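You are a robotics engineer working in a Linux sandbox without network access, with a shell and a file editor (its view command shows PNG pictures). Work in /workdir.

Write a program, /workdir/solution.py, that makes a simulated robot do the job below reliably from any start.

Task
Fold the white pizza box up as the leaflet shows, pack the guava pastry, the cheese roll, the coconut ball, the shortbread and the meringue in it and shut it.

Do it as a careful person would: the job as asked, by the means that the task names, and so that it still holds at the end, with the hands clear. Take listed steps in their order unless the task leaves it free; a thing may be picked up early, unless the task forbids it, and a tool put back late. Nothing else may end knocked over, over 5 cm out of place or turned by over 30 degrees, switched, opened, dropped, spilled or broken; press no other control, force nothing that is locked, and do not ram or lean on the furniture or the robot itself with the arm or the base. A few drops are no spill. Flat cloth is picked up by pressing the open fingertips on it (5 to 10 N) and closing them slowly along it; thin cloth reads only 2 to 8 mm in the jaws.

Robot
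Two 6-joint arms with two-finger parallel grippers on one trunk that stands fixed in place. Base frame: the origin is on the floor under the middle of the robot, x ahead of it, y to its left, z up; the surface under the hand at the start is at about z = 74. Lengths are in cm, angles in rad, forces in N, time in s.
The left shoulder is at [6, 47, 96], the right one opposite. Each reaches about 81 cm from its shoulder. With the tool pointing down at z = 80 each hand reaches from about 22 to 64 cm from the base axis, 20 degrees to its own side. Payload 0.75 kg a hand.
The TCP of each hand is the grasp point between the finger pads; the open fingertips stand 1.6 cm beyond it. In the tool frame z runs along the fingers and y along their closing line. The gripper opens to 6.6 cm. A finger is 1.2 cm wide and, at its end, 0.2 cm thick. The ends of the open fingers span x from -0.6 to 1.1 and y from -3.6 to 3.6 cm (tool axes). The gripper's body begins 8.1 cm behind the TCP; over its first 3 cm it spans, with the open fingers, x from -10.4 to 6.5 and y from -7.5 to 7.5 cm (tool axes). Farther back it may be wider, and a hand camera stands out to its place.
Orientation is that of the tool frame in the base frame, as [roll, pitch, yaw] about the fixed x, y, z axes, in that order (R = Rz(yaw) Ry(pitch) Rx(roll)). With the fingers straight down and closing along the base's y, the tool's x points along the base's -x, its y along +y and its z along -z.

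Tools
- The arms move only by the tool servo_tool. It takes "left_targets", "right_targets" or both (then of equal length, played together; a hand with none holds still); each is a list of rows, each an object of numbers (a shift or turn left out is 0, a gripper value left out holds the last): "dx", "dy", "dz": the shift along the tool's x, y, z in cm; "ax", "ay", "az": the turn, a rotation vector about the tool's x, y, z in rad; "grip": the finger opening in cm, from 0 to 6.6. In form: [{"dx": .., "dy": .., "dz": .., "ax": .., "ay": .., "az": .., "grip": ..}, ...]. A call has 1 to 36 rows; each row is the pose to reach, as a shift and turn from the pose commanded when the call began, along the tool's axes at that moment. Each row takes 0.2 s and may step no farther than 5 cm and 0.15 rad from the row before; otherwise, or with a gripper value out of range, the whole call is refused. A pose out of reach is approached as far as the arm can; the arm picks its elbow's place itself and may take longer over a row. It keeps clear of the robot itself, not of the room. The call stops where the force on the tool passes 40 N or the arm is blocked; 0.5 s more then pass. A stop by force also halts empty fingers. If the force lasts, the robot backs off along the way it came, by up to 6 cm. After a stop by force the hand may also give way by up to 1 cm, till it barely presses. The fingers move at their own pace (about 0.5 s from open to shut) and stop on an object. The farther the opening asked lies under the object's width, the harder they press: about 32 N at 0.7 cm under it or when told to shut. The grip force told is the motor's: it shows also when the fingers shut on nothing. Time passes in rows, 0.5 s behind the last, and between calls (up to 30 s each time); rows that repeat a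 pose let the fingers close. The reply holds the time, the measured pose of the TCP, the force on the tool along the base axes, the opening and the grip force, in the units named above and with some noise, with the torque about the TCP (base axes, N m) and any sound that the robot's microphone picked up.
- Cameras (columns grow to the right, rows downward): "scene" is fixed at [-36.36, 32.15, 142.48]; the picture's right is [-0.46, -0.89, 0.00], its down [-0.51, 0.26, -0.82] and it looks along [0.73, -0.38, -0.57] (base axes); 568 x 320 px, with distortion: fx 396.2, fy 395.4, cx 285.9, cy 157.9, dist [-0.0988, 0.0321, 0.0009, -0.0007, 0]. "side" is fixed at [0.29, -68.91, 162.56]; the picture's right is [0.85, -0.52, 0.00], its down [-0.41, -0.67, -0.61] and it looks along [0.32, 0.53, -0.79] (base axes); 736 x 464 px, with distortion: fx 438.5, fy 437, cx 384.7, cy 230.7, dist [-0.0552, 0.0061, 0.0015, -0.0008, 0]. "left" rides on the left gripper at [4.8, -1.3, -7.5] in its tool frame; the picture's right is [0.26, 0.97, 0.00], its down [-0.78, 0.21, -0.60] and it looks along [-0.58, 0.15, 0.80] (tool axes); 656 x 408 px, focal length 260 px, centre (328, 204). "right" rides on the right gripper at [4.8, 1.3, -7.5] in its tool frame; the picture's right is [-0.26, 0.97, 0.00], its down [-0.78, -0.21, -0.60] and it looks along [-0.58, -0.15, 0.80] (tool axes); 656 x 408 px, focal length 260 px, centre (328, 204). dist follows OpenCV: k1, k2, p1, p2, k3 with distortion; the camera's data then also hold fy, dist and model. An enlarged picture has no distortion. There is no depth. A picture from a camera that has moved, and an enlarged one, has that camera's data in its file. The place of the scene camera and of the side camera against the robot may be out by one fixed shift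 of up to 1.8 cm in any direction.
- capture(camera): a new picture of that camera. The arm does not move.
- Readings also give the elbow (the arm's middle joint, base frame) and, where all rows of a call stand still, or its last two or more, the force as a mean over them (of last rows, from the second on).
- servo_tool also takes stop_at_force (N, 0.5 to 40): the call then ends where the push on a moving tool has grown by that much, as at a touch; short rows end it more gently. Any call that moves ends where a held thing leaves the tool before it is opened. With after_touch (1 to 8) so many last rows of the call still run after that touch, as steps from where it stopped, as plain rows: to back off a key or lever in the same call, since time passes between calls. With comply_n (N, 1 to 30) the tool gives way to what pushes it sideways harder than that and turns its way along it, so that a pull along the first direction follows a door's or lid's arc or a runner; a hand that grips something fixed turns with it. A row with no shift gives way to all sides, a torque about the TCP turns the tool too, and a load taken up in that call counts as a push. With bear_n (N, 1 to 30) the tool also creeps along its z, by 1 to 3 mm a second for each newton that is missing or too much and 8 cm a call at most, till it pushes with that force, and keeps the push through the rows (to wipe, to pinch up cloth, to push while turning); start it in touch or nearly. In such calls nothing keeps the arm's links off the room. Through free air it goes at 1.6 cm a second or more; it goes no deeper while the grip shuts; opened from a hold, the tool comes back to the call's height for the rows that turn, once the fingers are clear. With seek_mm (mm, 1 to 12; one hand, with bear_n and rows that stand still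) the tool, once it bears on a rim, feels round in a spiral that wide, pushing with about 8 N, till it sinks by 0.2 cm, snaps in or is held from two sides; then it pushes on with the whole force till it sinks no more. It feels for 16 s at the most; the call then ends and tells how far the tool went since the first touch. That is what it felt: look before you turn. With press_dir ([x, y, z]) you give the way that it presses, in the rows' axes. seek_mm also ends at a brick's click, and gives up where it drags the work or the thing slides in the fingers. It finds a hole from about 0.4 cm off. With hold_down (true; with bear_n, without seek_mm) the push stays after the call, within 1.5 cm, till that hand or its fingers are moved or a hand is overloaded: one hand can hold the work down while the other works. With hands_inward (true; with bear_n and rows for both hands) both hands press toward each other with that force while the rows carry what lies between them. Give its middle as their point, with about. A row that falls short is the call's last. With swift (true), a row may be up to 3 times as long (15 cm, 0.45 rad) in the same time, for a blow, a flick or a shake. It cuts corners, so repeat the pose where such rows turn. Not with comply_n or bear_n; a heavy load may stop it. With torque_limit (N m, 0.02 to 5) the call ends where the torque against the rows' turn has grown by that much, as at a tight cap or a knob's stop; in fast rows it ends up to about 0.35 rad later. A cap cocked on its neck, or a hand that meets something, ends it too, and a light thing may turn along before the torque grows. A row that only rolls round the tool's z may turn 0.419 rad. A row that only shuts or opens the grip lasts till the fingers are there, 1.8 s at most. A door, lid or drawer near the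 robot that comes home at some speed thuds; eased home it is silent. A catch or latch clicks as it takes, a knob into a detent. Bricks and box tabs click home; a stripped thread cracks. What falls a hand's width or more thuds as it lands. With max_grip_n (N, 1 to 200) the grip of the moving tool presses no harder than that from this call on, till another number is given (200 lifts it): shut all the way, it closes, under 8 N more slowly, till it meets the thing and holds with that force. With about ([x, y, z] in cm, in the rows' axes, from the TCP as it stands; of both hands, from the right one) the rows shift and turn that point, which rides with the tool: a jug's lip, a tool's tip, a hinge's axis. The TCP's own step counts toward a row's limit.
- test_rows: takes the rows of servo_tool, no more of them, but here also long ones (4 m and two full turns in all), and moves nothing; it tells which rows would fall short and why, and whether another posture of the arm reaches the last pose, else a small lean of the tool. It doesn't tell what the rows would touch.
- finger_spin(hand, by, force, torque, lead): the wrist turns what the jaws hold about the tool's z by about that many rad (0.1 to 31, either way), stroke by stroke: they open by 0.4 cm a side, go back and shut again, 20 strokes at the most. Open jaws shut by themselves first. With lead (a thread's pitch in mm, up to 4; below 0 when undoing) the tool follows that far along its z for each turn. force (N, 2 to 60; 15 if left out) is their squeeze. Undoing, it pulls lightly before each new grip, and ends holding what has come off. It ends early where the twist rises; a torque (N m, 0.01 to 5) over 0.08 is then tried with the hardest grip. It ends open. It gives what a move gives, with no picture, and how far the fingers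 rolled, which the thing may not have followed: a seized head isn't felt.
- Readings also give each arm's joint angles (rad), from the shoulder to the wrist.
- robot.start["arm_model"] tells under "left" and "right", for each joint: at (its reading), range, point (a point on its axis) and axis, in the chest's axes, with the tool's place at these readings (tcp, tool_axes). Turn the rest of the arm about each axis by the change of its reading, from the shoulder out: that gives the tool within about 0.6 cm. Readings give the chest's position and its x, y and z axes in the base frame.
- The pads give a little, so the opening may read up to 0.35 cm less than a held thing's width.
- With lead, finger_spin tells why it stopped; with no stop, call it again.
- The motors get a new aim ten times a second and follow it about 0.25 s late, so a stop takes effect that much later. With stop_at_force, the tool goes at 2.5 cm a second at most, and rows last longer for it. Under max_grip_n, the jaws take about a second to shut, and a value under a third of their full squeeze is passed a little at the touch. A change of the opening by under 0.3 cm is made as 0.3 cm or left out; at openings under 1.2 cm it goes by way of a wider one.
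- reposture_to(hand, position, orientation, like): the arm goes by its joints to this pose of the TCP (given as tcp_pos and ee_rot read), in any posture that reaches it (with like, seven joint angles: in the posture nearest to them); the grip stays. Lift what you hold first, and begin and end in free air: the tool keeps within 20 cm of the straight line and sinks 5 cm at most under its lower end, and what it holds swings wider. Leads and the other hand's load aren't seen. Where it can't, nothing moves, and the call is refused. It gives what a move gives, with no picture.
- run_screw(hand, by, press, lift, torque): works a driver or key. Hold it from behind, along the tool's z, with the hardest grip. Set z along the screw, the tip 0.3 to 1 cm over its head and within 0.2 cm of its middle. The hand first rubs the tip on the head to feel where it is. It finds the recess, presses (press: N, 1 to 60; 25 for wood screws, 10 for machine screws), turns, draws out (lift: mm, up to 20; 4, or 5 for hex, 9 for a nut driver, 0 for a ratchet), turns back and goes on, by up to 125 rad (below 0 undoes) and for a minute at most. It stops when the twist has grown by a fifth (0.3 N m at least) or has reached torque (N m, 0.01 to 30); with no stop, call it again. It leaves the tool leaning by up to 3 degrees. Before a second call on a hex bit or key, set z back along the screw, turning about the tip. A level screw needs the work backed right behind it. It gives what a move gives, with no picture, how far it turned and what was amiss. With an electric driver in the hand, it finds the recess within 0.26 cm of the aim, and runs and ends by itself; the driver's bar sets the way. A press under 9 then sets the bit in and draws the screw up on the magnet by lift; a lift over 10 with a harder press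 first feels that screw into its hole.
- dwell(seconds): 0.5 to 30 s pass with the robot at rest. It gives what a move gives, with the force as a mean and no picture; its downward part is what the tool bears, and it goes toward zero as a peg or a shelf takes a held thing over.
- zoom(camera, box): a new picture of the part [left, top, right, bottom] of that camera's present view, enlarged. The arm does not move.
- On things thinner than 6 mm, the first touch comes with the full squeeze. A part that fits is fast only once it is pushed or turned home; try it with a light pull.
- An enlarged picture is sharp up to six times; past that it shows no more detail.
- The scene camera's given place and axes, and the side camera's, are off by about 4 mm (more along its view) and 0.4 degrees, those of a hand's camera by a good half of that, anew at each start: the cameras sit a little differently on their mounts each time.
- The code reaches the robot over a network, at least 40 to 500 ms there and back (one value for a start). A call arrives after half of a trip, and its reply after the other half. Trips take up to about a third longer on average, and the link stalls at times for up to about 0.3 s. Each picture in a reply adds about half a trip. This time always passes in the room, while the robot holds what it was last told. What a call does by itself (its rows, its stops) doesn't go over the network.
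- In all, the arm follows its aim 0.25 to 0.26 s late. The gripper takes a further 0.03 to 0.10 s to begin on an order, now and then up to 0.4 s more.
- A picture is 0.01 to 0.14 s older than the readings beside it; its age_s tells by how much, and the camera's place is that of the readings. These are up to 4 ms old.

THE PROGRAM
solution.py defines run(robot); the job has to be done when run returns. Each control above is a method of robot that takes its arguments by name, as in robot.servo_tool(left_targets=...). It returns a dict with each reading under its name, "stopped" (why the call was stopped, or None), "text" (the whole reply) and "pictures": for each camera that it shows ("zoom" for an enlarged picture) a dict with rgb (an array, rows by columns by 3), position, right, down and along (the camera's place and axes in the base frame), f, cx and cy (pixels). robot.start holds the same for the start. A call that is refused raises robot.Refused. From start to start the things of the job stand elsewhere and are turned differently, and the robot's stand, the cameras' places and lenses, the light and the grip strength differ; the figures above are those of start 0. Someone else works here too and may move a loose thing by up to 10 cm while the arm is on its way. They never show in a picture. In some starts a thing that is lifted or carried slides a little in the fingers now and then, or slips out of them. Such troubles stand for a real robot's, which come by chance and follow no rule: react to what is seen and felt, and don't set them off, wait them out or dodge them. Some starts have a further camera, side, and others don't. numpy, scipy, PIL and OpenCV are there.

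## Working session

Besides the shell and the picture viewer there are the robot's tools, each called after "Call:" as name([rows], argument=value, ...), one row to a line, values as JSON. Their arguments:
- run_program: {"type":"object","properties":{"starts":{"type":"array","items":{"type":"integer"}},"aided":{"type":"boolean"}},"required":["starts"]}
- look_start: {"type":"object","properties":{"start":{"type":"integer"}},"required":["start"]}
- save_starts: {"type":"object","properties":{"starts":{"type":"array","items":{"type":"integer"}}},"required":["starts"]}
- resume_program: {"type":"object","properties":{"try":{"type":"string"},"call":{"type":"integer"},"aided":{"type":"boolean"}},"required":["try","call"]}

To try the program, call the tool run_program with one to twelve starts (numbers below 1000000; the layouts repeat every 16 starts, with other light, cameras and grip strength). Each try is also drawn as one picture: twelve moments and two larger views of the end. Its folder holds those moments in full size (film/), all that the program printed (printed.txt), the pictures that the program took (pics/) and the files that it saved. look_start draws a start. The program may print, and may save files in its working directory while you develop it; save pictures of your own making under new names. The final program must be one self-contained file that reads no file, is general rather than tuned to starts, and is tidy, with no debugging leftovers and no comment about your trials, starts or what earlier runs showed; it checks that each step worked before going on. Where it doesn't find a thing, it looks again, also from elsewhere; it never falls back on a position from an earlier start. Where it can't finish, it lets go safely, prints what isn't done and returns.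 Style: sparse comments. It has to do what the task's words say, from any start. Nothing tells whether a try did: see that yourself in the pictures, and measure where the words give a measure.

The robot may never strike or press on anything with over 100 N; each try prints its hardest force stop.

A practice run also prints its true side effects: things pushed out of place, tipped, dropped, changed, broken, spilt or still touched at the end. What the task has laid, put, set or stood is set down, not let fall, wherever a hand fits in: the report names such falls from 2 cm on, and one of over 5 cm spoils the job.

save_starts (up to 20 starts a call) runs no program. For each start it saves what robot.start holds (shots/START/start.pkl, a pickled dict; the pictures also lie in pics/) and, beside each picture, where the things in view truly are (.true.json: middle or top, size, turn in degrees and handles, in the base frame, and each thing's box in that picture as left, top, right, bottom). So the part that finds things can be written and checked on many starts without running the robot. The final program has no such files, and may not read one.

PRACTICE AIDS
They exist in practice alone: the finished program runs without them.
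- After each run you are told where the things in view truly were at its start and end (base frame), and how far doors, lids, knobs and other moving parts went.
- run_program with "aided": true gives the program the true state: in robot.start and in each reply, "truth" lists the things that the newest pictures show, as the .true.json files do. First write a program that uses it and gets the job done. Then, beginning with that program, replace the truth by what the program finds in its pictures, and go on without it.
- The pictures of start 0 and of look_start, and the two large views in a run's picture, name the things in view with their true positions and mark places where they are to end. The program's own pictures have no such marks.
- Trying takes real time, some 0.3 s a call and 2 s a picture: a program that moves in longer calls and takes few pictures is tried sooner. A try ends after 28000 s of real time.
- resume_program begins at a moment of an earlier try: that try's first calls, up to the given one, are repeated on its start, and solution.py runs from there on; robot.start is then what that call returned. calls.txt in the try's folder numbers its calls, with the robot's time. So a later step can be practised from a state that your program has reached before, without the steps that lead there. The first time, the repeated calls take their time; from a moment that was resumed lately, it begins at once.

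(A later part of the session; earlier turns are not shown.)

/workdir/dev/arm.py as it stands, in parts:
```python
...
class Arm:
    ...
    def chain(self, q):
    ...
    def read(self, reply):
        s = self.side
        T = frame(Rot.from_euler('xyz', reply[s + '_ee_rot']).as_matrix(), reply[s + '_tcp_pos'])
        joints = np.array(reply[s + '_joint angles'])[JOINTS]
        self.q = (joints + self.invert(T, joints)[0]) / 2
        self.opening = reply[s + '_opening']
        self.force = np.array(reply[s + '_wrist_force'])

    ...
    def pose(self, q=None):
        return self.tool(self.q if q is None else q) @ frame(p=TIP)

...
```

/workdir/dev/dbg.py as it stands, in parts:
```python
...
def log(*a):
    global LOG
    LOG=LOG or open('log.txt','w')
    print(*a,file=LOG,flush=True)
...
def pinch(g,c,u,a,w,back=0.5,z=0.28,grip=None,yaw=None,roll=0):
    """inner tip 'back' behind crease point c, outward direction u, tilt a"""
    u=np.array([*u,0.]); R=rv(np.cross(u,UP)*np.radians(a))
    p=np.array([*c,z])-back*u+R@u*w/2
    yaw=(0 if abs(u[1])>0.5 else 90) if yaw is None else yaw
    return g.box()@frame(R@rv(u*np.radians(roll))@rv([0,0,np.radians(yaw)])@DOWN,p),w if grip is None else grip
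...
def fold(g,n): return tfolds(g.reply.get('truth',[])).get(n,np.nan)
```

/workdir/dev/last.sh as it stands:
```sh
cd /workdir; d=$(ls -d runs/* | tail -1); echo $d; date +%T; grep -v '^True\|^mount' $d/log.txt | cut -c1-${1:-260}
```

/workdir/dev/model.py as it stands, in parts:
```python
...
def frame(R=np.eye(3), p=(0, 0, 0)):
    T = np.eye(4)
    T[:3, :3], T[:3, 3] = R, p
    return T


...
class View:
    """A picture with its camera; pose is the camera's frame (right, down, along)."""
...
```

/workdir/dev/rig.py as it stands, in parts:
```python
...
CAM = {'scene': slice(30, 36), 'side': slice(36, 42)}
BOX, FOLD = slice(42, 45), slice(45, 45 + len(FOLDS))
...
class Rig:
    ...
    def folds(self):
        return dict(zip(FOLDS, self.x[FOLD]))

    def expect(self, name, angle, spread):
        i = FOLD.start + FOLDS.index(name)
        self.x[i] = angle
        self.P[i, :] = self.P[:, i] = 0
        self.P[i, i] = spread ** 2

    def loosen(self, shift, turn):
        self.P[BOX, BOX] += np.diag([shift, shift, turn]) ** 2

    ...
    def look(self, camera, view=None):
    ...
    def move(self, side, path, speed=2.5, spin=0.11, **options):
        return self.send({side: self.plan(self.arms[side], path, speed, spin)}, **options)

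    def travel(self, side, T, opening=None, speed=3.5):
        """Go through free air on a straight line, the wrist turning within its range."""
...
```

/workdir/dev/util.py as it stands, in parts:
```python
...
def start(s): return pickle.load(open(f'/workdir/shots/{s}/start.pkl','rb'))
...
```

```bash
cd /workdir; sh dev/last.sh 400
```

```text
runs/019_start11
06:50:25
over      #36 t59 tips [ 12.99 -11.47   6.24] [ 12.64 -18.06   6.28] err [ 0.1 -0.4  0.3] F [ 9.  2. -3.] w 6.59 0.0 box (42.4, -25.2, -9, 74.2, 0) {'bear+': 14.7} 
[ 41.64 -24.84  -0.15] 15.183014662013925
press     #37 t62 tips [13.86 -9.06  0.31] [ 13.88 -15.61   0.35] err [ 0.3 -0.2  1. ] F [-9. -3. 10.] w 6.55 0.1 box (42.6, -25.2, -8, 74.2, 0) {'bear+': 14.7} 
close6    #38 t68 tips [13.95 -9.18  0.33] [ 14.01 -14.65   0.33] err [0.4 0.2 1. ] F [-8. -2.  8.] w 5.47 3.8 box (42.6, -25.3, -9, 74.2, 0) {'bear+': 14.9} 
tilt15    #39 t70 tips [13.99 -9.47  0.33] [ 13.95 -14.39   1.68] err [0.4 0.1 1. ] F [-8. -3.  8.] w 5.11 7.0 box (42.6, -25.3, -9, 74.2, 0) {'bear+': 30.7} 
tilt30    #40 t72 tips [14.02 -9.46  0.4 ] [ 13.97 -13.81   2.94] err [0.4 0.1 1.1] F [-8. -4.  8.] w 5.04 4.9 box (42.6, -25.3, -8, 74.2, 0) {'bear+': 45.6} 
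tilt42    #41 t73 tips [14.05 -9.42  0.41] [ 13.98 -13.15   3.8 ] err [0.4 0.2 1.1] F [-9. -4.  9.] w 5.04 4.2 box (42.6, -25.3, -8, 74.2, 0) {'bear+': 57.8} 
open      #42 t74 tips [14.15 -9.29  0.46] [ 14.06 -14.07   4.93] err [ 0.5 -0.2  0.7] F [ 9.  7. -1.] w 6.55 0.0 box (42.8, -25.2, -9, 74.2, 0) {'bear+': 24.9} 
off       #43 t76 tips [13.81 -9.24  1.75] [ 13.81 -15.83   1.81] err [ 0.2 -0.4  0.3] F [ 9.  3. -4.] w 6.59 0.1 box (42.7, -25.1, -8, 74.1, 0) {'bear+': 24.9} 
over      #45 t78 tips [13.18 -9.64  6.95] [ 13.16 -16.23   7.02] err [-0.2 -0.3 -0. ] F [-1. -0. -4.] w 6.59 0.1 box (42.7, -25.1, -8, 74.1, 0) {'bear+': 24.9} 
[ 41.82 -24.7   -0.14] 25.283243242207586
CKPT c call 45
press     #46 t80 tips [13.68 -9.3   0.28] [ 13.65 -15.84   0.35] err [ 0.1 -0.5  1. ] F [-10.  -4.  12.] w 6.55 0.1 box (42.8, -25.1, -8, 74.2, 0) {'bear+': 24.9} 
close1    #47 t86 tips [13.81 -9.33  0.3 ] [ 13.8  -14.33   0.31] err [0.2 0.3 1. ] F [-6. -2.  8.] w 5.0 0.5 box (42.9, -25.2, -9, 74.2, 0) {'bear+': 25.0} 
close2    #48 t88 tips [13.91 -9.48  0.33] [ 13.9  -14.3    0.33] err [0.3 0.2 1. ] F [-6. -2.  9.] w 4.82 2.2 box (42.9, -25.2, -8, 74.2, 0) {'bear+': 25.4} 
close3    #49 t89 tips [13.91 -9.48  0.33] [ 13.9  -14.3    0.33] err [0.3 0.2 1. ] F [-6. -1.  9.] w 4.82 2.7 box (42.9, -25.2, -8, 74.2, 0) {'bear+': 25.4} 
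close4    #50 t90 tips [13.88 -9.5   0.28] [ 13.86 -14.32   0.28] err [0.3 0.2 1. ] F [-6. -2.  8.] w 4.82 1.9 box (42.9, -25.2, -8, 74.2, 0) {'bear+': 25.4} 
close6    #51 t91 tips [13.88 -9.53  0.28] [ 13.86 -14.28   0.28] err [0.3 0.2 1. ] F [-6. -1.  9.] w 4.75 6.6 box (42.9, -25.2, -8, 74.2, 0) {'bear+': 25.5} 
tilt15    #52 t93 tips [13.91 -9.5   0.33] [ 13.89 -14.06   1.56] err [0.3 0.3 1. ] F [-9. -3.  8.] w 4.72 4.4 box (42.9, -25.2, -8, 74.2, 0) {'bear+': 41.2} 
tilt30    #53 t95 tips [13.95 -9.51  0.45] [ 13.91 -13.49   2.77] err [0.3 0.3 1.1] F [-8. -3.  7.] w 4.61 5.1 box (42.9, -25.2, -8, 74.2, 0) {'bear+': 56.7} 
tilt42    #54 t97 tips [14.06 -9.51  0.61] [ 14.   -12.73   3.54] err [0.4 0.4 1.2] F [-1.  2.  9.] w 4.36 4.9 box (42.9, -25.3, -8, 74.2, 0) {'bear+': 70.4} 
open      #55 t98 tips [14.24 -9.22  0.42] [ 14.17 -14.01   4.88] err [ 0.6 -0.1  0.8] F [ 8.  6. -2.] w 6.55 0.1 box (43.1, -25.2, -8, 74.2, 0) {'bear+': 33.1} 
off       #56 t100 tips [13.82 -9.19  1.71] [ 13.83 -15.78   1.78] err [ 0.2 -0.4  0.2] F [ 8.  3. -4.] w 6.59 0.0 box (43.0, -25.2, -8, 74.1, 0) {'bear+': 33.1} 
over      #58 t102 tips [13.13 -9.61  7.08] [ 13.08 -16.2    7.17] err [-0.1 -0.4  0.1] F [-1. -1. -4.] w 6.59 0.0 box (43.0, -25.2, -8, 74.1, 0) {'bear+': 33.1} 
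[ 42.11 -24.76  -0.14] 33.483978093966954
press     #59 t104 tips [13.88 -9.22  0.29] [ 13.88 -15.81   0.33] err [ 0.3 -0.4  1. ] F [-10.  -4.  10.] w 6.59 0.0 box (43.0, -25.2, -8, 74.2, 0) {'bear+': 33.1} 
close1    #60 t110 tips [14.01 -9.56  0.32] [ 14.05 -13.95   0.33] err [0.4 0.4 1. ] F [-8. -1.  9.] w 4.39 1.3 box (43.1, -25.4, -8, 74.2, 0) {'bear+': 35.7} 
close2    #61 t111 tips [14.01 -9.56  0.32] [ 14.06 -13.95   0.33] err [0.4 0.4 1. ] F [-7. -1.  8.] w 4.39 1.2 box (43.1, -25.4, -8, 74.2, 0) {'bear+': 35.8} 
close3    #62 t112 tips [14.15 -9.7   0.32] [ 14.19 -13.52   0.3 ] err [0.6 0.5 1. ] F [-4.  1.  8.] w 3.82 2.1 box (43.2, -25.5, -8, 74.2, 0) {'bear+': 42.8} 
close4    #63 t114 tips [14.16 -9.93  0.28] [ 14.2  -12.77   0.26] err [0.6 0.8 1. ] F [-0.  3.  8.] w 2.84 2.5 box (43.2, -25.6, -9, 74.2, 0) {'bear+': 55.0} 
close6    #64 t115 tips [ 14.13 -10.37   0.3 ] [ 14.15 -12.21   0.29] err [0.5 0.8 1. ] F [-1.  3.  6.] w 1.84 1.9 box (43.3, -26.0, -9, 74.2, 0) {'bear+': 67.1} 
tilt15    #65 t117 tips [ 13.99 -11.86   0.36] [ 13.99 -12.07   0.42] err [0.4 0.1 0.9] F [-7. -2.  5.] w 0.22 22.6 box (43.1, -27.4, -10, 74.2, 0) {'bear+': 103.8} 
tilt30    #66 t118 tips [ 14.   -11.92   0.37] [ 13.99 -12.17   0.52] err [0.4 0.1 1.1] F [-9. -4.  7.] w 0.29 6.6 box (43.1, -27.5, -10, 74.1, 0) {'bear+': 113.6} 
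tilt42    #67 t120 tips [ 13.99 -11.93   0.34] [ 13.99 -12.17   0.56] err [0.4 0.  1.1] F [-10.  -5.   9.] w 0.32 7.1 box (43.1, -27.5, -10, 74.1, 0) {'bear+': 124.6} 
open      #68 t121 tips [ 14.9  -10.87   0.41] [ 14.67 -15.52   4.82] err [ 1.2 -1.1  2.2] F [ 4. -1.  7.] w 6.41 0.1 box (43.9, -26.8, -9, 74.2, 0) {'bear+': 64.0} 
off       #69 t123 tips [13.78 -9.23  1.67] [ 13.75 -15.82   1.75] err [ 0.2 -0.4  0.2] F [ 9.  4. -4.] w 6.59 0.0 box (43.2, -26.0, -8, 74.2, 0) {'bear+': 63.8} 
over      #71 t124 tips [13.   -8.75  7.05] [ 12.96 -15.34   7.1 ] err [-0.1 -0.3  0.1] F [-1.  1. -4.] w 6.59 0.1 box (43.2, -26.0, -8, 74.2, 0) {'bear+': 63.8} 
[ 42.41 -25.59  -0.13] 63.75910086000207
122.0219099521637
```

```bash
cd /workdir
cat >> dev/dbg.py <<'E'
_state=state
def state(g,tag='',side='right'):
    _state(g,tag,side); save(g)
def save(g):
    if not hasattr(g,'cams'): g.cams={c:View(p) for c,p in g.robot.start['pictures'].items() if c in CAM}
    for v in g.cams.values(): v.rgb=None
    d={k:v for k,v in g.__dict__.items() if k not in('robot','seen','trace','reply')}
    pickle.dump((g.robot.n,d),open(f'ck_{g.robot.n}.pkl','wb'))
_restore=restore
def restore(robot,run,name,cls=None):
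    g=_restore(robot,run,name,cls); g.reply=robot.start; return g
def corner(L,th):
    t=np.radians(th); return np.array([L*np.cos(t)+0.14*np.sin(t),0.14+L*np.sin(t)-0.14*np.cos(t)])
def stuck(L,d,th0,phi0,th):
    I=np.array([-d,0.28]); p=np.radians(phi0); s=(corner(L,th0)-I)@[-np.sin(p),np.cos(p)]
    v=corner(L,th)-I; phi=np.arctan2(v[1],v[0])-np.arcsin(s/np.linalg.norm(v))
    return np.degrees(phi),np.sqrt(v@v-s*s)-0.094*max(s,0)
E
cat > solution.py <<'E'
import sys; sys.path.insert(0,'/workdir/dev')
from dbg import *
def run(robot):
    g=restore(robot,'009','a'); t0=time.time(); arm=g.arms['right']
    name,L='side+',4.8
    P=lambda *a,**k: pinch(g,(11.15,0),(1,0),*a,**k)
    th=0
    for k in range(6):
        N,depth=14,2.0
        d=min(6.2-corner(L,th)[0],2.5)
        if th<2:
            g.move('right',[P(-5,6.6,back=1.0,z=1.5),P(-5,6.6,back=1.0,z=0.5),P(-5,6.6,back=2.6,z=0.45)],0.5); g.x[BOX.start]-=0.3; d=1.8
        else: g.move('right',[P(-2.5,6.6,back=d,z=0.8)])
        g.move('right',[P(-2.5,6.6,back=d,z=-depth*.7)],0.25); state(g,'press'); 
        w=corner(L,th)[0]+d
        g.move('right',[P(-2,w,back=d,z=-depth,grip=w-1.3)],0.2,0.02,max_grip_n=N); state(g,'close')
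        d=arm.opening-corner(L,th)[0]+0.094*max(0,corner(L,th)[1]-0.1); out=[]; th1=th
        for goal in th+np.array([12,18,24,30,36,44,52]):
            a,w=stuck(L,d,th,-2,goal)
            if a>43: break
            g.move('right',[P(a,w,z=-depth,back=d+0.3,grip=w-1.0)],0.8,0.08)
            out.append((round(goal),fold(g,name),round(w,2),arm.opening,g.reply['right_grip_force'],round(arm.force[2])))
            if g.reply['right_grip_force']<5: break
        log(*out)
        g.move('right',[P(a,6.6,z=0.3,back=d,grip=6.6),P(0,6.6,z=3,back=1),P(0,6.6,z=7,back=1)]); g.loosen(1,0.03); g.expect(name,fold(g,name),4); g.look('right'); state(g,'up')
        th=g.folds[name]
        if th>33: break
    log(time.time()-t0)
E
```

```text
(no output)
```

Call:
resume_program(try="009_start11", call=13, aided=true)

```text
start 11: the program ran to its end; ended at 101 s after 42 calls; force stops 0; side effects: none; picture: runs/020_start11/film.png
truly, at the start (base frame, cm): white pizza box middle [42.0, -26.5, 74.1], turned 168.0 degrees; guava pastry middle [40.4, 18.2, 75.4], turned -109.0 degrees; white pizza box inside top [42.0, -26.6, 74.3], turned 168.0 degrees; cheese roll middle [37.8, 10.2, 75.5], turned -109.0 degrees; coconut ball middle [48.4, 14.8, 75.8], turned -114.0 degrees; shortbread middle [47.8, 5.9, 75.3], turned -114.0 degrees; meringue middle [56.3, 11.3, 75.9], turned -112.0 degrees; white pizza box right front ear middle [31.2, -11.8, 74.1], turned to -0.0 degrees (shut 90.0, open 0.0); white pizza box right side middle [28.7, -23.8, 74.1], turned to 0.0 degrees (shut 90.0, open 0.0); white pizza box front wall middle [44.5, -14.6, 74.1], turned to -0.0 degrees (shut 90.0, open 0.0); white pizza box wall top middle [45.0, -12.0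, 74.1], turned to -0.0 degrees (shut 90.0, open 0.0); white pizza box inner wall middle [45.5, -9.3, 74.1], turned to 0.0 degrees (shut 90.0, open 0.0); baking sheet middle [46.7, 10.9, 74.4], turned -113.0 degrees; white pizza box right back ear middle [26.3, -35.5, 74.1], turned to 0.0 degrees (shut 90.0, open 0.0); white pizza box back wall middle [39.6, -38.3, 74.1], turned to -0.0 degrees (shut 90.0, open 0.0); white pizza box left front ear middle [57.8, -17.2, 74.1], turned to -0.0 degrees (shut 90.0, open 0.0)
truly, at the end (base frame, cm): white pizza box middle [42.5, -24.1, 74.1], turned 172.0 degrees; guava pastry middle [40.4, 18.2, 75.4], turned -109.0 degrees; white pizza box inside top [42.5, -24.3, 74.3], turned 172.0 degrees; cheese roll middle [37.8, 10.2, 75.5], turned -109.0 degrees; coconut ball middle [48.4, 14.8, 75.8], turned -114.0 degrees; shortbread middle [47.8, 5.9, 75.3], turned -114.0 degrees; meringue middle [56.3, 11.3, 75.9], turned -112.0 degrees; white pizza box left side middle [55.9, -26.1, 74.2], turned to 0.1 degrees (shut 90.0, open 0.0); white pizza box left back ear middle [54.2, -38.0, 74.2], turned to 0.6 degrees (shut 90.0, open 0.0); white pizza box left front ear middle [57.7, -14.0, 74.2], turned to 0.3 degrees (shut 90.0, open 0.0); white pizza box back wall middle [40.8, -36.1, 74.2], turned to 0.0 degrees (shut 90.0, open 0.0); white pizza box front wall middle [44.2, -12.2, 74.2], turned to 0.2 degrees (shut 90.0, open 0.0); white pizza box wall top middle [44.6, -9.5, 74.2], turned to -0.0 degrees (shut 90.0, open 0.0); white pizza box inner wall middle [45.0, -6.8, 74.2], turned to -0.0 degrees (shut 90.0, open 0.0); white pizza box left lid wing middle [51.5, -49.7, 74.2], turned to 0.1 degrees (shut 90.0, open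 0.0); leaflet middle [80.8, -35.9, 87.3], turned -84.0 degrees
truly, parts that move: white pizza box right front ear turns from 90 (shut) to 0 (open) degrees: -0 at the start, -0 to -0 on the way, -0 at the end; white pizza box right side turns from 90 (shut) to 0 (open) degrees: 0 at the start, 0 to 0.1 on the way, 0.1 at the end; white pizza box front wall turns from 90 (shut) to 0 (open) degrees: -0 at the start, -0 to 0.4 on the way, 0.2 at the end; white pizza box wall top turns from 90 (shut) to 0 (open) degrees: -0 at the start, -0 to -0 on the way, -0 at the end; white pizza box inner wall turns from 90 (shut) to 0 (open) degrees: 0 at the start, 0 to 0 on the way, -0 at the end; white pizza box right back ear turns from 90 (shut) to 0 (open) degrees: 0 at the start, 0 to 0 on the way, 0 at the end; white pizza box back wall turns from 90 (shut) to 0 (open) degrees: -0 at the start, -0 to 0.1 on the way, 0 at the end; white pizza box left front ear turns from 90 (shut) to 0 (open) degrees: -0 at the start, -0 to 0.3 on the way, 0.3 at the end
```

```bash
cd /workdir; sh dev/last.sh 400
```

```text
runs/020_start11
06:55:37
press     #15 t30 tips [ 9.74 -0.1   0.27] [16.03 -0.15 -0.03] err [ 0.2 -0.1  1.7] F [-11.  -7.  24.] w 6.3 0.0 box (41.7, -26.5, -11, 74.2, 0) {} 
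close     #16 t31 tips [10.08  0.04  0.23] [16.31 -0.    0.05] err [0.5 0.  2.3] F [-5. -5. 29.] w 6.23 14.1 box (42.1, -26.4, -11, 74.1, 0) {'side+': 0.7, 'front': 0.3} 
(12, 14.0, np.float64(6.2), 6.08, 14.0, 20) (18, 0.1, np.float64(6.16), 5.08, 0.0, 17)
up        #20 t36 tips [ 9.54 -0.74  6.49] [16.13 -0.83  6.42] err [-0.2 -0.1 -0.5] F [ 0.  1. -3.] w 6.59 0.2 box (42.2, -26.1, -11, 74.1, 0) {} 
press     #22 t43 tips [ 9.66 -0.02  0.24] [15.91 -0.07 -0.07] err [ 0.1 -0.   1.6] F [-8. -5. 23.] w 6.26 0.0 box (41.8, -26.1, -11, 74.2, 0) {} 
close     #23 t44 tips [10.16  0.19  0.21] [16.21  0.15  0.03] err [0.5 0.2 2.2] F [-4. -3. 29.] w 6.05 13.2 box (42.1, -25.9, -11, 74.1, 0) {'side+': 1.4} 
(12, 13.2, np.float64(6.02), 5.98, 13.6, 21) (18, 0.1, np.float64(5.98), 5.0, 0.1, 17)
up        #27 t50 tips [ 9.69 -0.74  6.47] [16.28 -0.85  6.36] err [-0.3 -0.2 -0.6] F [-1.  0. -4.] w 6.59 0.0 box (42.1, -25.7, -10, 74.1, 0) {'bear+': 0.3} 
press     #29 t57 tips [ 9.67 -0.1   0.2 ] [15.92 -0.14 -0.09] err [ 0.2 -0.1  1.6] F [-8. -6. 25.] w 6.26 0.1 box (41.8, -25.7, -10, 74.1, 0) {'bear+': 0.3} 
close     #30 t58 tips [9.95 0.05 0.22] [16.13  0.01  0.  ] err [0.4 0.  2.2] F [-4. -4. 29.] w 6.19 13.1 box (42.0, -25.6, -10, 74.1, 0) {'side+': 0.7, 'bear+': 0.3} 
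(12, 13.3, np.float64(6.16), 6.12, 12.8, 21) (18, 0.1, np.float64(6.12), 5.08, 0.1, 17)
up        #34 t63 tips [ 9.54 -0.71  6.44] [16.12 -0.72  6.35] err [-0.2 -0.1 -0.6] F [-1. -0. -5.] w 6.59 0.1 box (42.3, -25.3, -10, 74.1, 0) {'bear+': 0.3} 
press     #36 t70 tips [ 9.75 -0.08  0.2 ] [16.   -0.13 -0.1 ] err [ 0.2 -0.1  1.6] F [-9. -5. 23.] w 6.26 0.0 box (42.0, -25.3, -9, 74.1, 0) {'bear+': 0.3} 
close     #37 t71 tips [10.11  0.05  0.22] [16.19  0.    0.04] err [0.5 0.  2.2] F [-3. -3. 28.] w 6.08 12.9 box (42.2, -25.2, -9, 74.1, 0) {'side+': 1.2, 'bear+': 0.3} 
(12, 13.7, np.float64(6.04), 6.05, 13.3, 20) (18, 0.1, np.float64(6.01), 5.04, 0.1, 16)
up        #41 t76 tips [ 9.68 -0.67  6.46] [16.27 -0.75  6.35] err [-0.2 -0.2 -0.6] F [-1.  1. -5.] w 6.59 0.0 box (42.3, -24.9, -9, 74.1, 0) {'bear+': 0.4} 
press     #43 t83 tips [ 9.72 -0.14  0.22] [16.05 -0.14 -0.07] err [ 0.2 -0.1  1.6] F [-7. -4. 23.] w 6.34 0.0 box (42.1, -24.9, -9, 74.1, 0) {'bear+': 0.4} 
close     #44 t84 tips [10.12  0.07  0.22] [16.31  0.06  0.04] err [0.6 0.1 2.2] F [-4. -3. 27.] w 6.19 12.3 box (42.4, -24.7, -9, 74.1, 0) {'side+': 1.2, 'fear+': 0.3, 'bear+': 0.4} 
(12, 13.1, np.float64(6.15), 6.08, 12.1, 20) (18, 0.1, np.float64(6.12), 5.15, 0.3, 16)
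up        #48 t89 tips [ 9.61 -0.68  6.37] [16.16 -0.72  6.29] err [-0.2 -0.2 -0.7] F [ 0. -0. -4.] w 6.55 0.2 box (42.5, -24.5, -9, 74.1, 0) {'bear+': 0.4, 'fear+': 0.3} 
press     #50 t96 tips [ 9.69 -0.08  0.23] [15.91 -0.11 -0.05] err [ 0.2 -0.1  1.6] F [-6. -3. 22.] w 6.23 0.0 box (42.0, -24.5, -8, 74.1, 0) {'fear+': 0.3, 'bear+': 0.4} 
close     #51 t97 tips [10.01  0.1   0.21] [16.17  0.07  0.04] err [0.4 0.1 2.2] F [-11.  -9.  28.] w 6.16 12.4 box (42.4, -24.4, -9, 74.1, 0) {'side+': 0.9, 'fear+': 0.3, 'bear+': 0.6} 
(12, 13.3, np.float64(6.13), 6.05, 12.6, 20) (18, 0.0, np.float64(6.09), 5.11, 0.9, 16)
up        #55 t101 tips [ 9.66 -0.67  6.55] [16.24 -0.73  6.45] err [-0.2 -0.2 -0.5] F [-0. -0. -4.] w 6.59 0.1 box (42.5, -24.1, -8, 74.1, 0) {'bear+': 0.6, 'fear+': 0.3} 
132.8203628063202
```

```bash
cd /workdir; cat > solution.py <<'E'
import sys; sys.path.insert(0,'/workdir/dev')
from dbg import *
def run(robot):
    g=restore(robot,'019','c'); t0=time.time(); arm=g.arms['right']; g.robot.n=71
    arm.read(robot.start); arm.aim=arm.q.copy(); arm.sent=arm.chain(arm.q)[0]; arm.grip=6.6
    P=lambda *a,**k: pinch(g,(11.15,-10.6),(1,0),*a,**k)
    g.loosen(1.5,0.03); g.expect('bear+',64,4); g.look('right')
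    g.travel('right',*P(0,6.6,back=1,z=9)); g.travel('right',*P(0,6.6,back=1,z=7)); g.look('right'); state(g,'over')
    g.move('right',[P(0,6.6,back=1.3,z=1),P(8,6.6,back=1.3,z=1)]); g.move('right',[P(8,6.6,back=1.3,z=-1)],0.3); state(g,'press')
    for N in(2,4,8):
        g.move('right',[P(8,6.0,back=1.3,z=-1,grip=0)]*2,max_grip_n=N); state(g,f'close{N}')
        for a in(14,20,28,36,44):
            w=arm.opening
            g.move('right',[P(a,w,z=-1,back=1.4,grip=0)],0.8,0.06); state(g,f'tilt{a}')
            if arm.opening<3: break
        g.move('right',[P(a,6.6,z=0,back=1.4,grip=6.6)]); g.move('right',[P(8,6.6,z=-1,back=1.3)]); state(g,'back')
        if fold(g,'side+')>5: break
    log(time.time()-t0)
E
```

```text
(no output)
```

Call:
resume_program(try="019_start11", call=71, aided=true)

```text
start 11: the program ran to its end; ended at 145 s after 14 calls; force stops 0; side effects: none; picture: runs/021_start11/film.png
truly, at the start (base frame, cm): white pizza box middle [42.0, -26.5, 74.1], turned 168.0 degrees; guava pastry middle [40.4, 18.2, 75.4], turned -109.0 degrees; white pizza box inside top [42.0, -26.6, 74.3], turned 168.0 degrees; cheese roll middle [37.8, 10.2, 75.5], turned -109.0 degrees; coconut ball middle [48.4, 14.8, 75.8], turned -114.0 degrees; shortbread middle [47.8, 5.9, 75.3], turned -114.0 degrees; meringue middle [56.3, 11.3, 75.9], turned -112.0 degrees; white pizza box right front ear middle [31.2, -11.8, 74.1], turned to -0.0 degrees (shut 90.0, open 0.0); white pizza box right side middle [28.7, -23.8, 74.1], turned to 0.0 degrees (shut 90.0, open 0.0); white pizza box front wall middle [44.5, -14.6, 74.1], turned to -0.0 degrees (shut 90.0, open 0.0); white pizza box wall top middle [45.0, -12.0, 74.1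], turned to -0.0 degrees (shut 90.0, open 0.0); white pizza box inner wall middle [45.5, -9.3, 74.1], turned to 0.0 degrees (shut 90.0, open 0.0); baking sheet middle [46.7, 10.9, 74.4], turned -113.0 degrees; white pizza box right back ear middle [26.3, -35.5, 74.1], turned to 0.0 degrees (shut 90.0, open 0.0); white pizza box back wall middle [39.6, -38.3, 74.1], turned to -0.0 degrees (shut 90.0, open 0.0); white pizza box left front ear middle [57.8, -17.2, 74.1], turned to -0.0 degrees (shut 90.0, open 0.0)
truly, at the end (base frame, cm): white pizza box middle [42.0, -25.8, 74.2], turned 171.0 degrees; guava pastry middle [40.4, 18.2, 75.4], turned -109.0 degrees; white pizza box inside top [42.0, -25.9, 74.3], turned 171.0 degrees; cheese roll middle [37.8, 10.2, 75.5], turned -109.0 degrees; coconut ball middle [48.4, 14.8, 75.8], turned -114.0 degrees; shortbread middle [47.8, 5.9, 75.3], turned -114.0 degrees; meringue middle [56.3, 11.3, 75.9], turned -112.0 degrees; white pizza box left back ear middle [53.5, -38.1, 76.9], turned to 63.9 degrees (shut 90.0, open 0.0); white pizza box left side middle [55.4, -27.8, 74.5], turned to 7.3 degrees (shut 90.0, open 0.0); white pizza box left lid wing middle [50.9, -51.3, 74.2], turned to 0.1 degrees (shut 90.0, open 0.0); white pizza box back wall middle [40.2, -37.7, 74.2], turned to 0.0 degrees (shut 90.0, open 0.0); white pizza box lid middle [38.5, -49.1, 74.2], turned to -0.0 degrees (shut 90.0, open 0.0); white pizza box left front ear middle [57.2, -15.7, 74.5], turned to 0.0 degrees (shut 90.0, open 0.0); leaflet middle [80.8, -35.9, 87.3], turned -84.0 degrees; white pizza box front wall middle [43.8, -13.8, 74.2], turned to -0.0 degrees (shut 90.0, open 0.0); white pizza box right back ear middle [26.9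, -35.6, 74.2], turned to 0.1 degrees (shut 90.0, open 0.0)
truly, parts that move: white pizza box right front ear turns from 90 (shut) to 0 (open) degrees: -0 at the start, -0 to -0 on the way, -0 at the end; white pizza box right side turns from 90 (shut) to 0 (open) degrees: 0 at the start, 0 to 0 on the way, 0 at the end; white pizza box front wall turns from 90 (shut) to 0 (open) degrees: -0 at the start, -0 to -0 on the way, -0 at the end; white pizza box wall top turns from 90 (shut) to 0 (open) degrees: -0 at the start, -0 to -0 on the way, -0 at the end; white pizza box inner wall turns from 90 (shut) to 0 (open) degrees: 0 at the start, 0 to 0 on the way, 0 at the end; white pizza box right back ear turns from 90 (shut) to 0 (open) degrees: 0 at the start, 0 to 0.1 on the way, 0.1 at the end; white pizza box back wall turns from 90 (shut) to 0 (open) degrees: -0 at the start, -0 to 0.1 on the way, 0 at the end; white pizza box left front ear turns from 90 (shut) to 0 (open) degrees: -0 at the start, -0 to -0 on the way, 0 at the end
```

```bash
cd /workdir; sh dev/last.sh 400
```

```text
runs/021_start11
06:59:28
over      #75 t130 tips [ 10.78 -10.73   8.16] [ 17.37 -10.72   8.37] err [ 0.6 -0.1  1.3] F [2. 0. 2.] w 6.59 0.0 box (43.2, -26.0, -8, 74.2, 0) {'bear+': 63.8} 
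press     #77 t134 tips [ 10.26 -10.73   0.27] [ 16.77 -10.78   1.29] err [ 0.4 -0.2  1.3] F [-5. -3. 17.] w 6.59 0.0 box (43.2, -26.0, -8, 74.1, 0) {'bear+': 63.8} 
close2    #78 t135 tips [ 10.67 -10.64   0.33] [ 16.25 -10.68   1.24] err [ 0.6 -0.1  1.4] F [1. 0. 5.] w 5.65 3.2 box (43.6, -26.0, -8, 74.1, 0) {'bear+': 63.7} 
tilt14    #79 t136 tips [ 10.76 -10.64   0.35] [ 16.13 -10.66   1.86] err [ 1.  -0.   1.4] F [5. 1. 5.] w 5.58 1.1 box (43.6, -26.0, -8, 74.1, 0) {'bear+': 64.5, 'side+': 6.3} 
tilt20    #80 t137 tips [ 10.75 -10.64   0.37] [ 15.94 -10.67   2.43] err [ 1.  -0.1  1.4] F [5. 2. 3.] w 5.58 1.4 box (43.6, -26.0, -8, 74.1, 0) {'bear+': 65.6, 'side+': 10.9} 
tilt28    #81 t138 tips [ 10.81 -10.66   0.41] [ 15.69 -10.68   3.21] err [ 1.  -0.1  1.5] F [5. 2. 3.] w 5.62 2.2 box (43.6, -26.0, -8, 74.1, 0) {'bear+': 67.8, 'side+': 16.3} 
tilt36    #82 t140 tips [ 10.86 -10.59   0.43] [ 15.27 -10.63   3.85] err [ 1.  -0.   1.5] F [6. 1. 0.] w 5.58 1.8 box (43.6, -26.0, -8, 74.1, 0) {'bear+': 69.4, 'side+': 21.6} 
tilt44    #83 t142 tips [ 10.85 -10.76   0.15] [ 14.31 -10.77   3.66] err [ 0.8 -0.2  1. ] F [ 3. -1.  6.] w 4.93 8.2 box (42.1, -25.7, -8, 74.1, 0) {'bear+': 66.4, 'side+': 7.3} 
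back      #85 t145 tips [ 10.23 -11.08   0.05] [ 16.75 -11.06   1.01] err [ 0.4 -0.5  1.1] F [-12.  -4.  13.] w 6.59 0.0 box (42.0, -25.8, -9, 74.2, 0) {'bear+': 63.9, 'side+': 7.3} 
34.72164583206177
```

```bash
cd /workdir; cat > solution.py <<'E'
import sys; sys.path.insert(0,'/workdir/dev')
from dbg import *
def run(robot):
    g=restore(robot,'021','85'); t0=time.time(); arm=g.arms['right']
    name,L='side+',4.8
    P=lambda *a,**k: pinch(g,(11.15,2),(1,0),*a,**k)
    g.move('right',[(frame(p=[0,0,7])@arm.pose(),None)]); g.travel('right',*P(0,6.6,z=7,back=1)); g.loosen(1.5,0.03); g.expect(name,7,4); g.look('right'); state(g,'over')
    th=g.folds[name]
    for k in range(6):
        N,depth=12,1.6
        d=min(6.2-corner(L,th)[0],2.0)
        g.move('right',[P(-2,6.6,back=d,z=0.8)])
        g.move('right',[P(-2,6.6,back=d,z=-depth*.7)],0.3); state(g,'press'); 
        w=corner(L,th)[0]+d
        g.move('right',[P(-2,w,back=d,z=-depth,grip=w-1.3)],0.2,0.02,max_grip_n=N); state(g,'close')
        d=arm.opening-corner(L,th)[0]+0.094*max(0,corner(L,th)[1]-0.1); out=[]; th1=th
        for goal in th+np.array([12,18,24,30,36,44,52]):
            a,w=stuck(L,d,th,-2,goal)
            if a>43: break
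            g.move('right',[P(a,w,z=-depth,back=d+0.3,grip=w-1.0)],0.8,0.08)
            out.append((round(goal),fold(g,name),round(float(w),2),arm.opening,g.reply['right_grip_force'],round(arm.force[2])))
            if g.reply['right_grip_force']<5: break
        log(*out)
        g.move('right',[P(a,6.6,z=0.3,back=d,grip=6.6),P(0,6.6,z=3,back=1),P(0,6.6,z=7,back=1)]); g.loosen(1,0.03); g.expect(name,fold(g,name),4); g.look('right'); state(g,'up')
        th=g.folds[name]
        if th>28: break
    log(time.time()-t0)
E
```

```text
(no output)
```

Call:
resume_program(try="021_start11", call=85, aided=true)

```text
start 11: the program ran to its end; ended at 205 s after 45 calls; force stops 0; side effects: none; picture: runs/022_start11/film.png
truly, at the start (base frame, cm): white pizza box middle [42.0, -26.5, 74.1], turned 168.0 degrees; guava pastry middle [40.4, 18.2, 75.4], turned -109.0 degrees; white pizza box inside top [42.0, -26.6, 74.3], turned 168.0 degrees; cheese roll middle [37.8, 10.2, 75.5], turned -109.0 degrees; coconut ball middle [48.4, 14.8, 75.8], turned -114.0 degrees; shortbread middle [47.8, 5.9, 75.3], turned -114.0 degrees; meringue middle [56.3, 11.3, 75.9], turned -112.0 degrees; white pizza box right front ear middle [31.2, -11.8, 74.1], turned to -0.0 degrees (shut 90.0, open 0.0); white pizza box right side middle [28.7, -23.8, 74.1], turned to 0.0 degrees (shut 90.0, open 0.0); white pizza box front wall middle [44.5, -14.6, 74.1], turned to -0.0 degrees (shut 90.0, open 0.0); white pizza box wall top middle [45.0, -12.0, 74.1], turned to -0.0 degrees (shut 90.0, open 0.0); white pizza box inner wall middle [45.5, -9.3, 74.1], turned to 0.0 degrees (shut 90.0, open 0.0); baking sheet middle [46.7, 10.9, 74.4], turned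 -113.0 degrees; white pizza box right back ear middle [26.3, -35.5, 74.1], turned to 0.0 degrees (shut 90.0, open 0.0); white pizza box back wall middle [39.6, -38.3, 74.1], turned to -0.0 degrees (shut 90.0, open 0.0); white pizza box left front ear middle [57.8, -17.2, 74.1], turned to -0.0 degrees (shut 90.0, open 0.0)
truly, at the end (base frame, cm): white pizza box middle [40.2, -24.4, 74.1], turned 178.0 degrees; guava pastry middle [40.4, 18.2, 75.4], turned -109.0 degrees; white pizza box inside top [40.2, -24.5, 74.3], turned 178.0 degrees; cheese roll middle [37.8, 10.2, 75.5], turned -109.0 degrees; coconut ball middle [48.4, 14.8, 75.8], turned -114.0 degrees; shortbread middle [47.8, 5.9, 75.3], turned -114.0 degrees; meringue middle [56.3, 11.3, 75.9], turned -112.0 degrees; white pizza box left side middle [53.7, -24.9, 74.5], turned to 9.4 degrees (shut 90.0, open 0.0); white pizza box left back ear middle [52.9, -35.4, 76.9], turned to 63.4 degrees (shut 90.0, open 0.0); white pizza box left front ear middle [54.1, -12.6, 74.5], turned to 0.0 degrees (shut 90.0, open 0.0); white pizza box front wall middle [40.6, -12.3, 74.2], turned to 0.2 degrees (shut 90.0, open 0.0); white pizza box wall top middle [40.7, -9.6, 74.2], turned to 0.1 degrees (shut 90.0, open 0.0); white pizza box back wall middle [39.7, -36.4, 74.1], turned to 0.0 degrees (shut 90.0, open 0.0); white pizza box inner wall middle [40.8, -6.9, 74.2], turned to 0.1 degrees (shut 90.0, open 0.0); white pizza box left lid wing middle [51.8, -48.8, 74.2], turned to 0.2 degrees (shut 90.0, open 0.0); leaflet middle [80.8, -35.9, 87.3], turned -84.0 degrees
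truly, parts that move: white pizza box right front ear turns from 90 (shut) to 0 (open) degrees: -0 at the start, -0 to -0 on the way, -0 at the end; white pizza box right side turns from 90 (shut) to 0 (open) degrees: 0 at the start, 0 to 0.2 on the way, 0.2 at the end; white pizza box front wall turns from 90 (shut) to 0 (open) degrees: -0 at the start, -0 to 0.4 on the way, 0.2 at the end; white pizza box wall top turns from 90 (shut) to 0 (open) degrees: -0 at the start, -0 to 0.1 on the way, 0.1 at the end; white pizza box inner wall turns from 90 (shut) to 0 (open) degrees: 0 at the start, 0 to 0.1 on the way, 0.1 at the end; white pizza box right back ear turns from 90 (shut) to 0 (open) degrees: 0 at the start, 0 to 0.1 on the way, 0.1 at the end; white pizza box back wall turns from 90 (shut) to 0 (open) degrees: -0 at the start, -0.2 to 0.1 on the way, 0 at the end; white pizza box left front ear turns from 90 (shut) to 0 (open) degrees: -0 at the start, -0 to -0 on the way, 0 at the end
```

```bash
cd /workdir; sh dev/last.sh 400
```

```text
runs/022_start11
07:02:56
over      #88 t148 tips [11.03  1.4   7.23] [17.62  1.37  7.29] err [-0.  -0.1  0.3] F [-9. -6.  1.] w 6.59 0.0 box (42.4, -25.4, -8, 74.2, 0) {'side+': 7.0, 'bear+': 64.0, 'front': 0.4} 
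press     #90 t152 tips [10.19  1.68  0.19] [16.78  1.59 -0.04] err [ 0.4 -0.4  1.3] F [-6. -4. 16.] w 6.59 0.6 box (42.6, -25.3, -8, 74.1, 0) {'side+': 7.0, 'bear+': 63.9, 'front': 0.4} 
close     #91 t153 tips [10.64  1.86  0.19] [16.54  1.8   0.08] err [ 0.8 -0.2  1.8] F [-1. -2. 22.] w 5.9 11.3 box (43.1, -25.2, -8, 74.1, 0) {'side+': 7.6, 'bear+': 63.9, 'front': 0.4} 
(18, 17.9, 5.83, 5.11, 6.4, 9) (24, 22.8, 5.78, 5.08, 6.1, 11) (30, 27.9, 5.73, 5.04, 6.1, 9) (36, 8.8, 5.66, 4.61, 0.0, 8)
up        #97 t160 tips [11.05  1.15  6.93] [17.63  1.    6.93] err [ 0.3 -0.5 -0.1] F [-1.  0. -4.] w 6.59 0.0 box (41.8, -25.2, -6, 74.1, 0) {'side+': 8.8, 'bear+': 63.7} 
press     #99 t164 tips [10.16  1.75  0.2 ] [16.75  1.79 -0.01] err [ 0.4 -0.2  1.3] F [-12.  -8.  17.] w 6.59 0.1 box (42.0, -25.1, -6, 74.1, 0) {'side+': 8.8, 'bear+': 63.7} 
close     #100 t165 tips [10.64  1.88  0.2 ] [16.44  1.92  0.07] err [ 0.7 -0.1  1.8] F [-0. -1. 22.] w 5.8 10.6 box (42.4, -25.1, -6, 74.1, 0) {'side+': 9.2, 'bear+': 63.7} 
(21, 20.6, 5.71, 5.0, 6.0, 10) (27, 25.4, 5.67, 4.97, 6.6, 9) (33, 25.6, 5.61, 4.75, 3.9, 8)
up        #105 t171 tips [10.92  1.38  6.97] [17.51  1.24  6.98] err [ 0.3 -0.4 -0. ] F [ 0.  0. -3.] w 6.59 0.2 box (41.5, -25.1, -5, 74.1, 0) {'side+': 8.5, 'bear+': 63.6} 
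press     #107 t175 tips [10.18  1.64  0.2 ] [16.76  1.66  0.  ] err [ 0.5 -0.3  1.3] F [-9. -6. 18.] w 6.59 0.0 box (41.5, -25.1, -5, 74.1, 0) {'side+': 8.5, 'bear+': 63.6} 
close     #108 t176 tips [10.67  1.78  0.2 ] [16.38  1.8   0.05] err [ 0.7 -0.2  1.8] F [-1. -1. 24.] w 5.72 11.2 box (41.9, -25.0, -5, 74.1, 0) {'side+': 8.8, 'bear+': 63.6} 
(20, 20.3, 5.64, 4.9, 5.1, 10) (26, 24.2, 5.59, 4.9, 4.3, 9)
up        #112 t180 tips [10.84  1.34  6.87] [17.43  1.29  6.84] err [ 0.4 -0.4 -0.1] F [-1.  0. -4.] w 6.59 0.0 box (41.1, -24.9, -5, 74.1, 0) {'side+': 8.7, 'bear+': 63.6} 
press     #114 t184 tips [10.25  1.52  0.22] [16.84  1.52  0.02] err [ 0.5 -0.5  1.4] F [-12.  -8.  17.] w 6.59 0.8 box (41.2, -24.9, -5, 74.1, 0) {'side+': 8.7, 'bear+': 63.6} 
close     #115 t186 tips [10.79  1.74  0.23] [16.47  1.75  0.11] err [ 0.8 -0.3  1.9] F [-8. -6. 22.] w 5.69 10.9 box (41.8, -24.7, -5, 74.1, 0) {'side+': 9.1, 'bear+': 63.6} 
(21, 20.2, 5.61, 4.79, 3.7, 6)
up        #118 t189 tips [10.77  1.16  6.91] [17.36  1.05  6.91] err [ 0.3 -0.5 -0.1] F [-1. -0. -3.] w 6.59 0.0 box (40.8, -24.7, -4, 74.1, 0) {'side+': 9.4, 'bear+': 63.5} 
press     #120 t192 tips [10.12  1.75  0.2 ] [16.7   1.77 -0.  ] err [ 0.4 -0.2  1.3] F [-7. -5. 18.] w 6.59 0.3 box (41.1, -24.6, -4, 74.1, 0) {'side+': 9.4, 'bear+': 63.5} 
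close     #121 t194 tips [10.58  1.9   0.18] [16.59  1.91  0.04] err [ 0.8 -0.1  1.8] F [-1. -1. 23.] w 6.01 11.0 box (41.6, -24.4, -4, 74.1, 0) {'side+': 9.9, 'bear+': 63.5} 
(21, 20.4, 5.91, 5.0, 3.3, 9)
up        #124 t197 tips [10.92  1.28  6.98] [17.51  1.18  7.01] err [ 0.4 -0.4 -0. ] F [ 1.  1. -4.] w 6.59 0.0 box (40.6, -24.5, -3, 74.1, 0) {'side+': 9.3, 'bear+': 63.4} 
press     #126 t200 tips [10.2   1.57  0.2 ] [16.79  1.56  0.  ] err [ 0.5 -0.4  1.3] F [-14.  -8.  18.] w 6.59 0.2 box (40.6, -24.5, -3, 74.1, 0) {'side+': 9.3, 'bear+': 63.4} 
close     #127 t202 tips [10.63  1.76  0.17] [16.43  1.76  0.01] err [ 0.7 -0.2  1.8] F [-4. -4. 22.] w 5.8 10.7 box (41.1, -24.3, -3, 74.1, 0) {'side+': 9.4, 'bear+': 63.4} 
(21, 19.9, 5.71, 4.82, 4.0, 6)
up        #130 t205 tips [10.85  1.27  6.89] [17.43  1.14  6.87] err [ 0.3 -0.5 -0.1] F [-0.  1. -4.] w 6.59 0.0 box (40.2, -24.4, -2, 74.1, 0) {'side+': 9.4, 'bear+': 63.4} 
108.5409803390503
```

```bash
cd /workdir; cat >> dev/dbg.py <<'E'
SPOT={'side+':((11.15,0),(1,0),4.8),'side-':((-11.15,0),(-1,0),4.8),'wing+':((10.65,-25),(1,0),4.05),'wing-':((-10.65,-25),(-1,0),4.05),'flap':((0,-32.78),(0,-1),4.12),'inner':((0,15.14),(0,1),4.58)}
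E
cat > solution.py <<'E'
import sys; sys.path.insert(0,'/workdir/dev')
from dbg import *
def run(robot):
    g=restore(robot,'009','a'); t0=time.time(); arm=g.arms['right']
    for name in('side+','side-','wing+','flap'):
        c,u,L=SPOT[name]; log('---',name)
        P=lambda *a,**k: pinch(g,c,u,*a,**k)
        g.move('right',[(frame(p=[0,0,4])@arm.pose(),None)]); g.travel('right',*P(-5,6.6,z=4,back=5.9-L)); g.loosen(1,0.03); g.look('right')
        b=6.6-L
        g.move('right',[P(-5,6.6,back=b-0.7,z=1.5),P(-5,6.6,back=b-0.7,z=0.55),P(-5,6.6,back=b+0.6,z=0.5)],0.5); state(g,'push')
        b+=0.2
        g.move('right',[P(-3,6.6,back=b,z=-1.5)],0.25); state(g,'press'); 
        g.move('right',[P(-2.8,6.4,back=b,z=-2.1,grip=5.0)],0.2,0.02,max_grip_n=11); state(g,'close')
        out=[]
        for a,z,N in((2,-2.8,11),(2,-3,18),(7,-3.2,18),(10,-3.2,18),(13,-3.2,18),(16,-3.2,18),(20,-3.2,18),(25,-3.2,18),(30,-3.2,18)):
            w=arm.opening
            g.move('right',[P(a,w,z=z,back=b-(6.6-w)/2,grip=w-1.2)],0.3,0.05,max_grip_n=N)
            out.append((a,fold(g,name),arm.opening,g.reply['right_grip_force'],round(arm.force[2])))
            if g.reply['right_grip_force']<5: break
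        log(*out)
        g.move('right',[P(a,6.6,z=0.3,back=b-.5,grip=6.6),P(0,6.6,z=3,back=1)]); state(g,'up')
    log(time.time()-t0)
E
```

```text
(no output)
```

Call:
resume_program(try="009_start11", call=13, aided=true)

```text
start 11: the program ran to its end; ended at 88 s after 38 calls; force stops 8, the hardest at 51 N; side effects: none; picture: runs/023_start11/film.png
truly, at the start (base frame, cm): white pizza box middle [42.0, -26.5, 74.1], turned 168.0 degrees; guava pastry middle [40.4, 18.2, 75.4], turned -109.0 degrees; white pizza box inside top [42.0, -26.6, 74.3], turned 168.0 degrees; cheese roll middle [37.8, 10.2, 75.5], turned -109.0 degrees; coconut ball middle [48.4, 14.8, 75.8], turned -114.0 degrees; shortbread middle [47.8, 5.9, 75.3], turned -114.0 degrees; meringue middle [56.3, 11.3, 75.9], turned -112.0 degrees; white pizza box right front ear middle [31.2, -11.8, 74.1], turned to -0.0 degrees (shut 90.0, open 0.0); white pizza box right side middle [28.7, -23.8, 74.1], turned to 0.0 degrees (shut 90.0, open 0.0); white pizza box front wall middle [44.5, -14.6, 74.1], turned to -0.0 degrees (shut 90.0, open 0.0); white pizza box wall top middle [45.0, -12.0, 74.1], turned to -0.0 degrees (shut 90.0, open 0.0); white pizza box inner wall middle [45.5, -9.3, 74.1], turned to 0.0 degrees (shut 90.0, open 0.0); baking sheet middle [46.7, 10.9, 74.4], turned -113.0 degrees; white pizza box right back ear middle [26.3, -35.5, 74.1], turned to 0.0 degrees (shut 90.0, open 0.0); white pizza box back wall middle [39.6, -38.3, 74.1], turned to -0.0 degrees (shut 90.0, open 0.0); white pizza box left front ear middle [57.8, -17.2, 74.1], turned to -0.0 degrees (shut 90.0, open 0.0)
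truly, at the end (base frame, cm): white pizza box middle [43.0, -26.5, 74.2], turned 169.0 degrees; guava pastry middle [40.4, 18.2, 75.4], turned -109.0 degrees; white pizza box inside top [43.0, -26.7, 74.3], turned 169.0 degrees; cheese roll middle [37.8, 10.2, 75.5], turned -109.0 degrees; coconut ball middle [48.4, 14.8, 75.8], turned -114.0 degrees; shortbread middle [47.8, 5.9, 75.3], turned -114.0 degrees; meringue middle [56.3, 11.3, 75.9], turned -112.0 degrees; white pizza box lid flap middle [36.4, -60.6, 74.2], turned to 1.2 degrees (shut 90.0, open 0.0); white pizza box lid middle [38.5, -49.7, 74.1], turned to 0.0 degrees (shut 90.0, open 0.0); white pizza box left lid wing middle [50.8, -52.4, 74.2], turned to 0.9 degrees (shut 90.0, open 0.0); white pizza box right lid wing middle [26.1, -47.6, 74.2], turned to 0.4 degrees (shut 90.0, open 0.0); white pizza box back wall middle [40.7, -38.3, 74.2], turned to -0.0 degrees (shut 90.0, open 0.0); white pizza box left back ear middle [54.0, -40.9, 74.5], turned to 0.1 degrees (shut 90.0, open 0.0); white pizza box right back ear middle [27.4, -35.7, 74.2], turned to 0.1 degrees (shut 90.0, open 0.0); baking sheet middle [46.7, 10.9, 74.4], turned -113.0 degrees; white pizza box right front ear middle [32.0, -11.9, 74.2], turned to 0.0 degrees (shut 90.0, open 0.0)
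truly, parts that move: white pizza box right front ear turns from 90 (shut) to 0 (open) degrees: -0 at the start, -0 to -0 on the way, 0 at the end; white pizza box right side turns from 90 (shut) to 0 (open) degrees: 0 at the start, 0 to 1.2 on the way, 1.2 at the end; white pizza box front wall turns from 90 (shut) to 0 (open) degrees: -0 at the start, -0 to 0.2 on the way, 0.1 at the end; white pizza box wall top turns from 90 (shut) to 0 (open) degrees: -0 at the start, -0 to -0 on the way, -0 at the end; white pizza box inner wall turns from 90 (shut) to 0 (open) degrees: 0 at the start, 0 to 0 on the way, -0 at the end; white pizza box right back ear turns from 90 (shut) to 0 (open) degrees: 0 at the start, 0 to 0.1 on the way, 0.1 at the end; white pizza box back wall turns from 90 (shut) to 0 (open) degrees: -0 at the start, -0.1 to 0.2 on the way, -0 at the end; white pizza box left front ear turns from 90 (shut) to 0 (open) degrees: -0 at the start, -0 to -0 on the way, 0 at the end
stopped stopped in row 8 (right hand): the force on the tool passed its limit at 40 N (the readings are from after the stop); the commanded pose is now the measured one []
stopped stopped in row 8 (right hand): the force on the tool passed its limit at 48 N (the readings are from after the stop); the commanded pose is now the measured one []
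stopped stopped in row 6 (right hand): the force on the tool passed its limit at 41 N (the readings are from after the stop); the commanded pose is now the measured one []
stopped stopped in row 4 (right hand): the force on the tool passed its limit at 43 N (the readings are from after the stop); the commanded pose is now the measured one []
stopped stopped in row 10 (right hand): the force on the tool passed its limit at 47 N (the readings are from after the stop); the commanded pose is now the measured one []
stopped stopped in row 8 (right hand): the force on the tool passed its limit at 43 N (the readings are from after the stop); the commanded pose is now the measured one []
stopped stopped in row 9 (right hand): the force on the tool passed its limit at 48 N (the readings are from after the stop); the commanded pose is now the measured one []
stopped stopped in row 6 (right hand): the force on the tool passed its limit at 51 N (the readings are from after the stop); the commanded pose is now the measured one []
```

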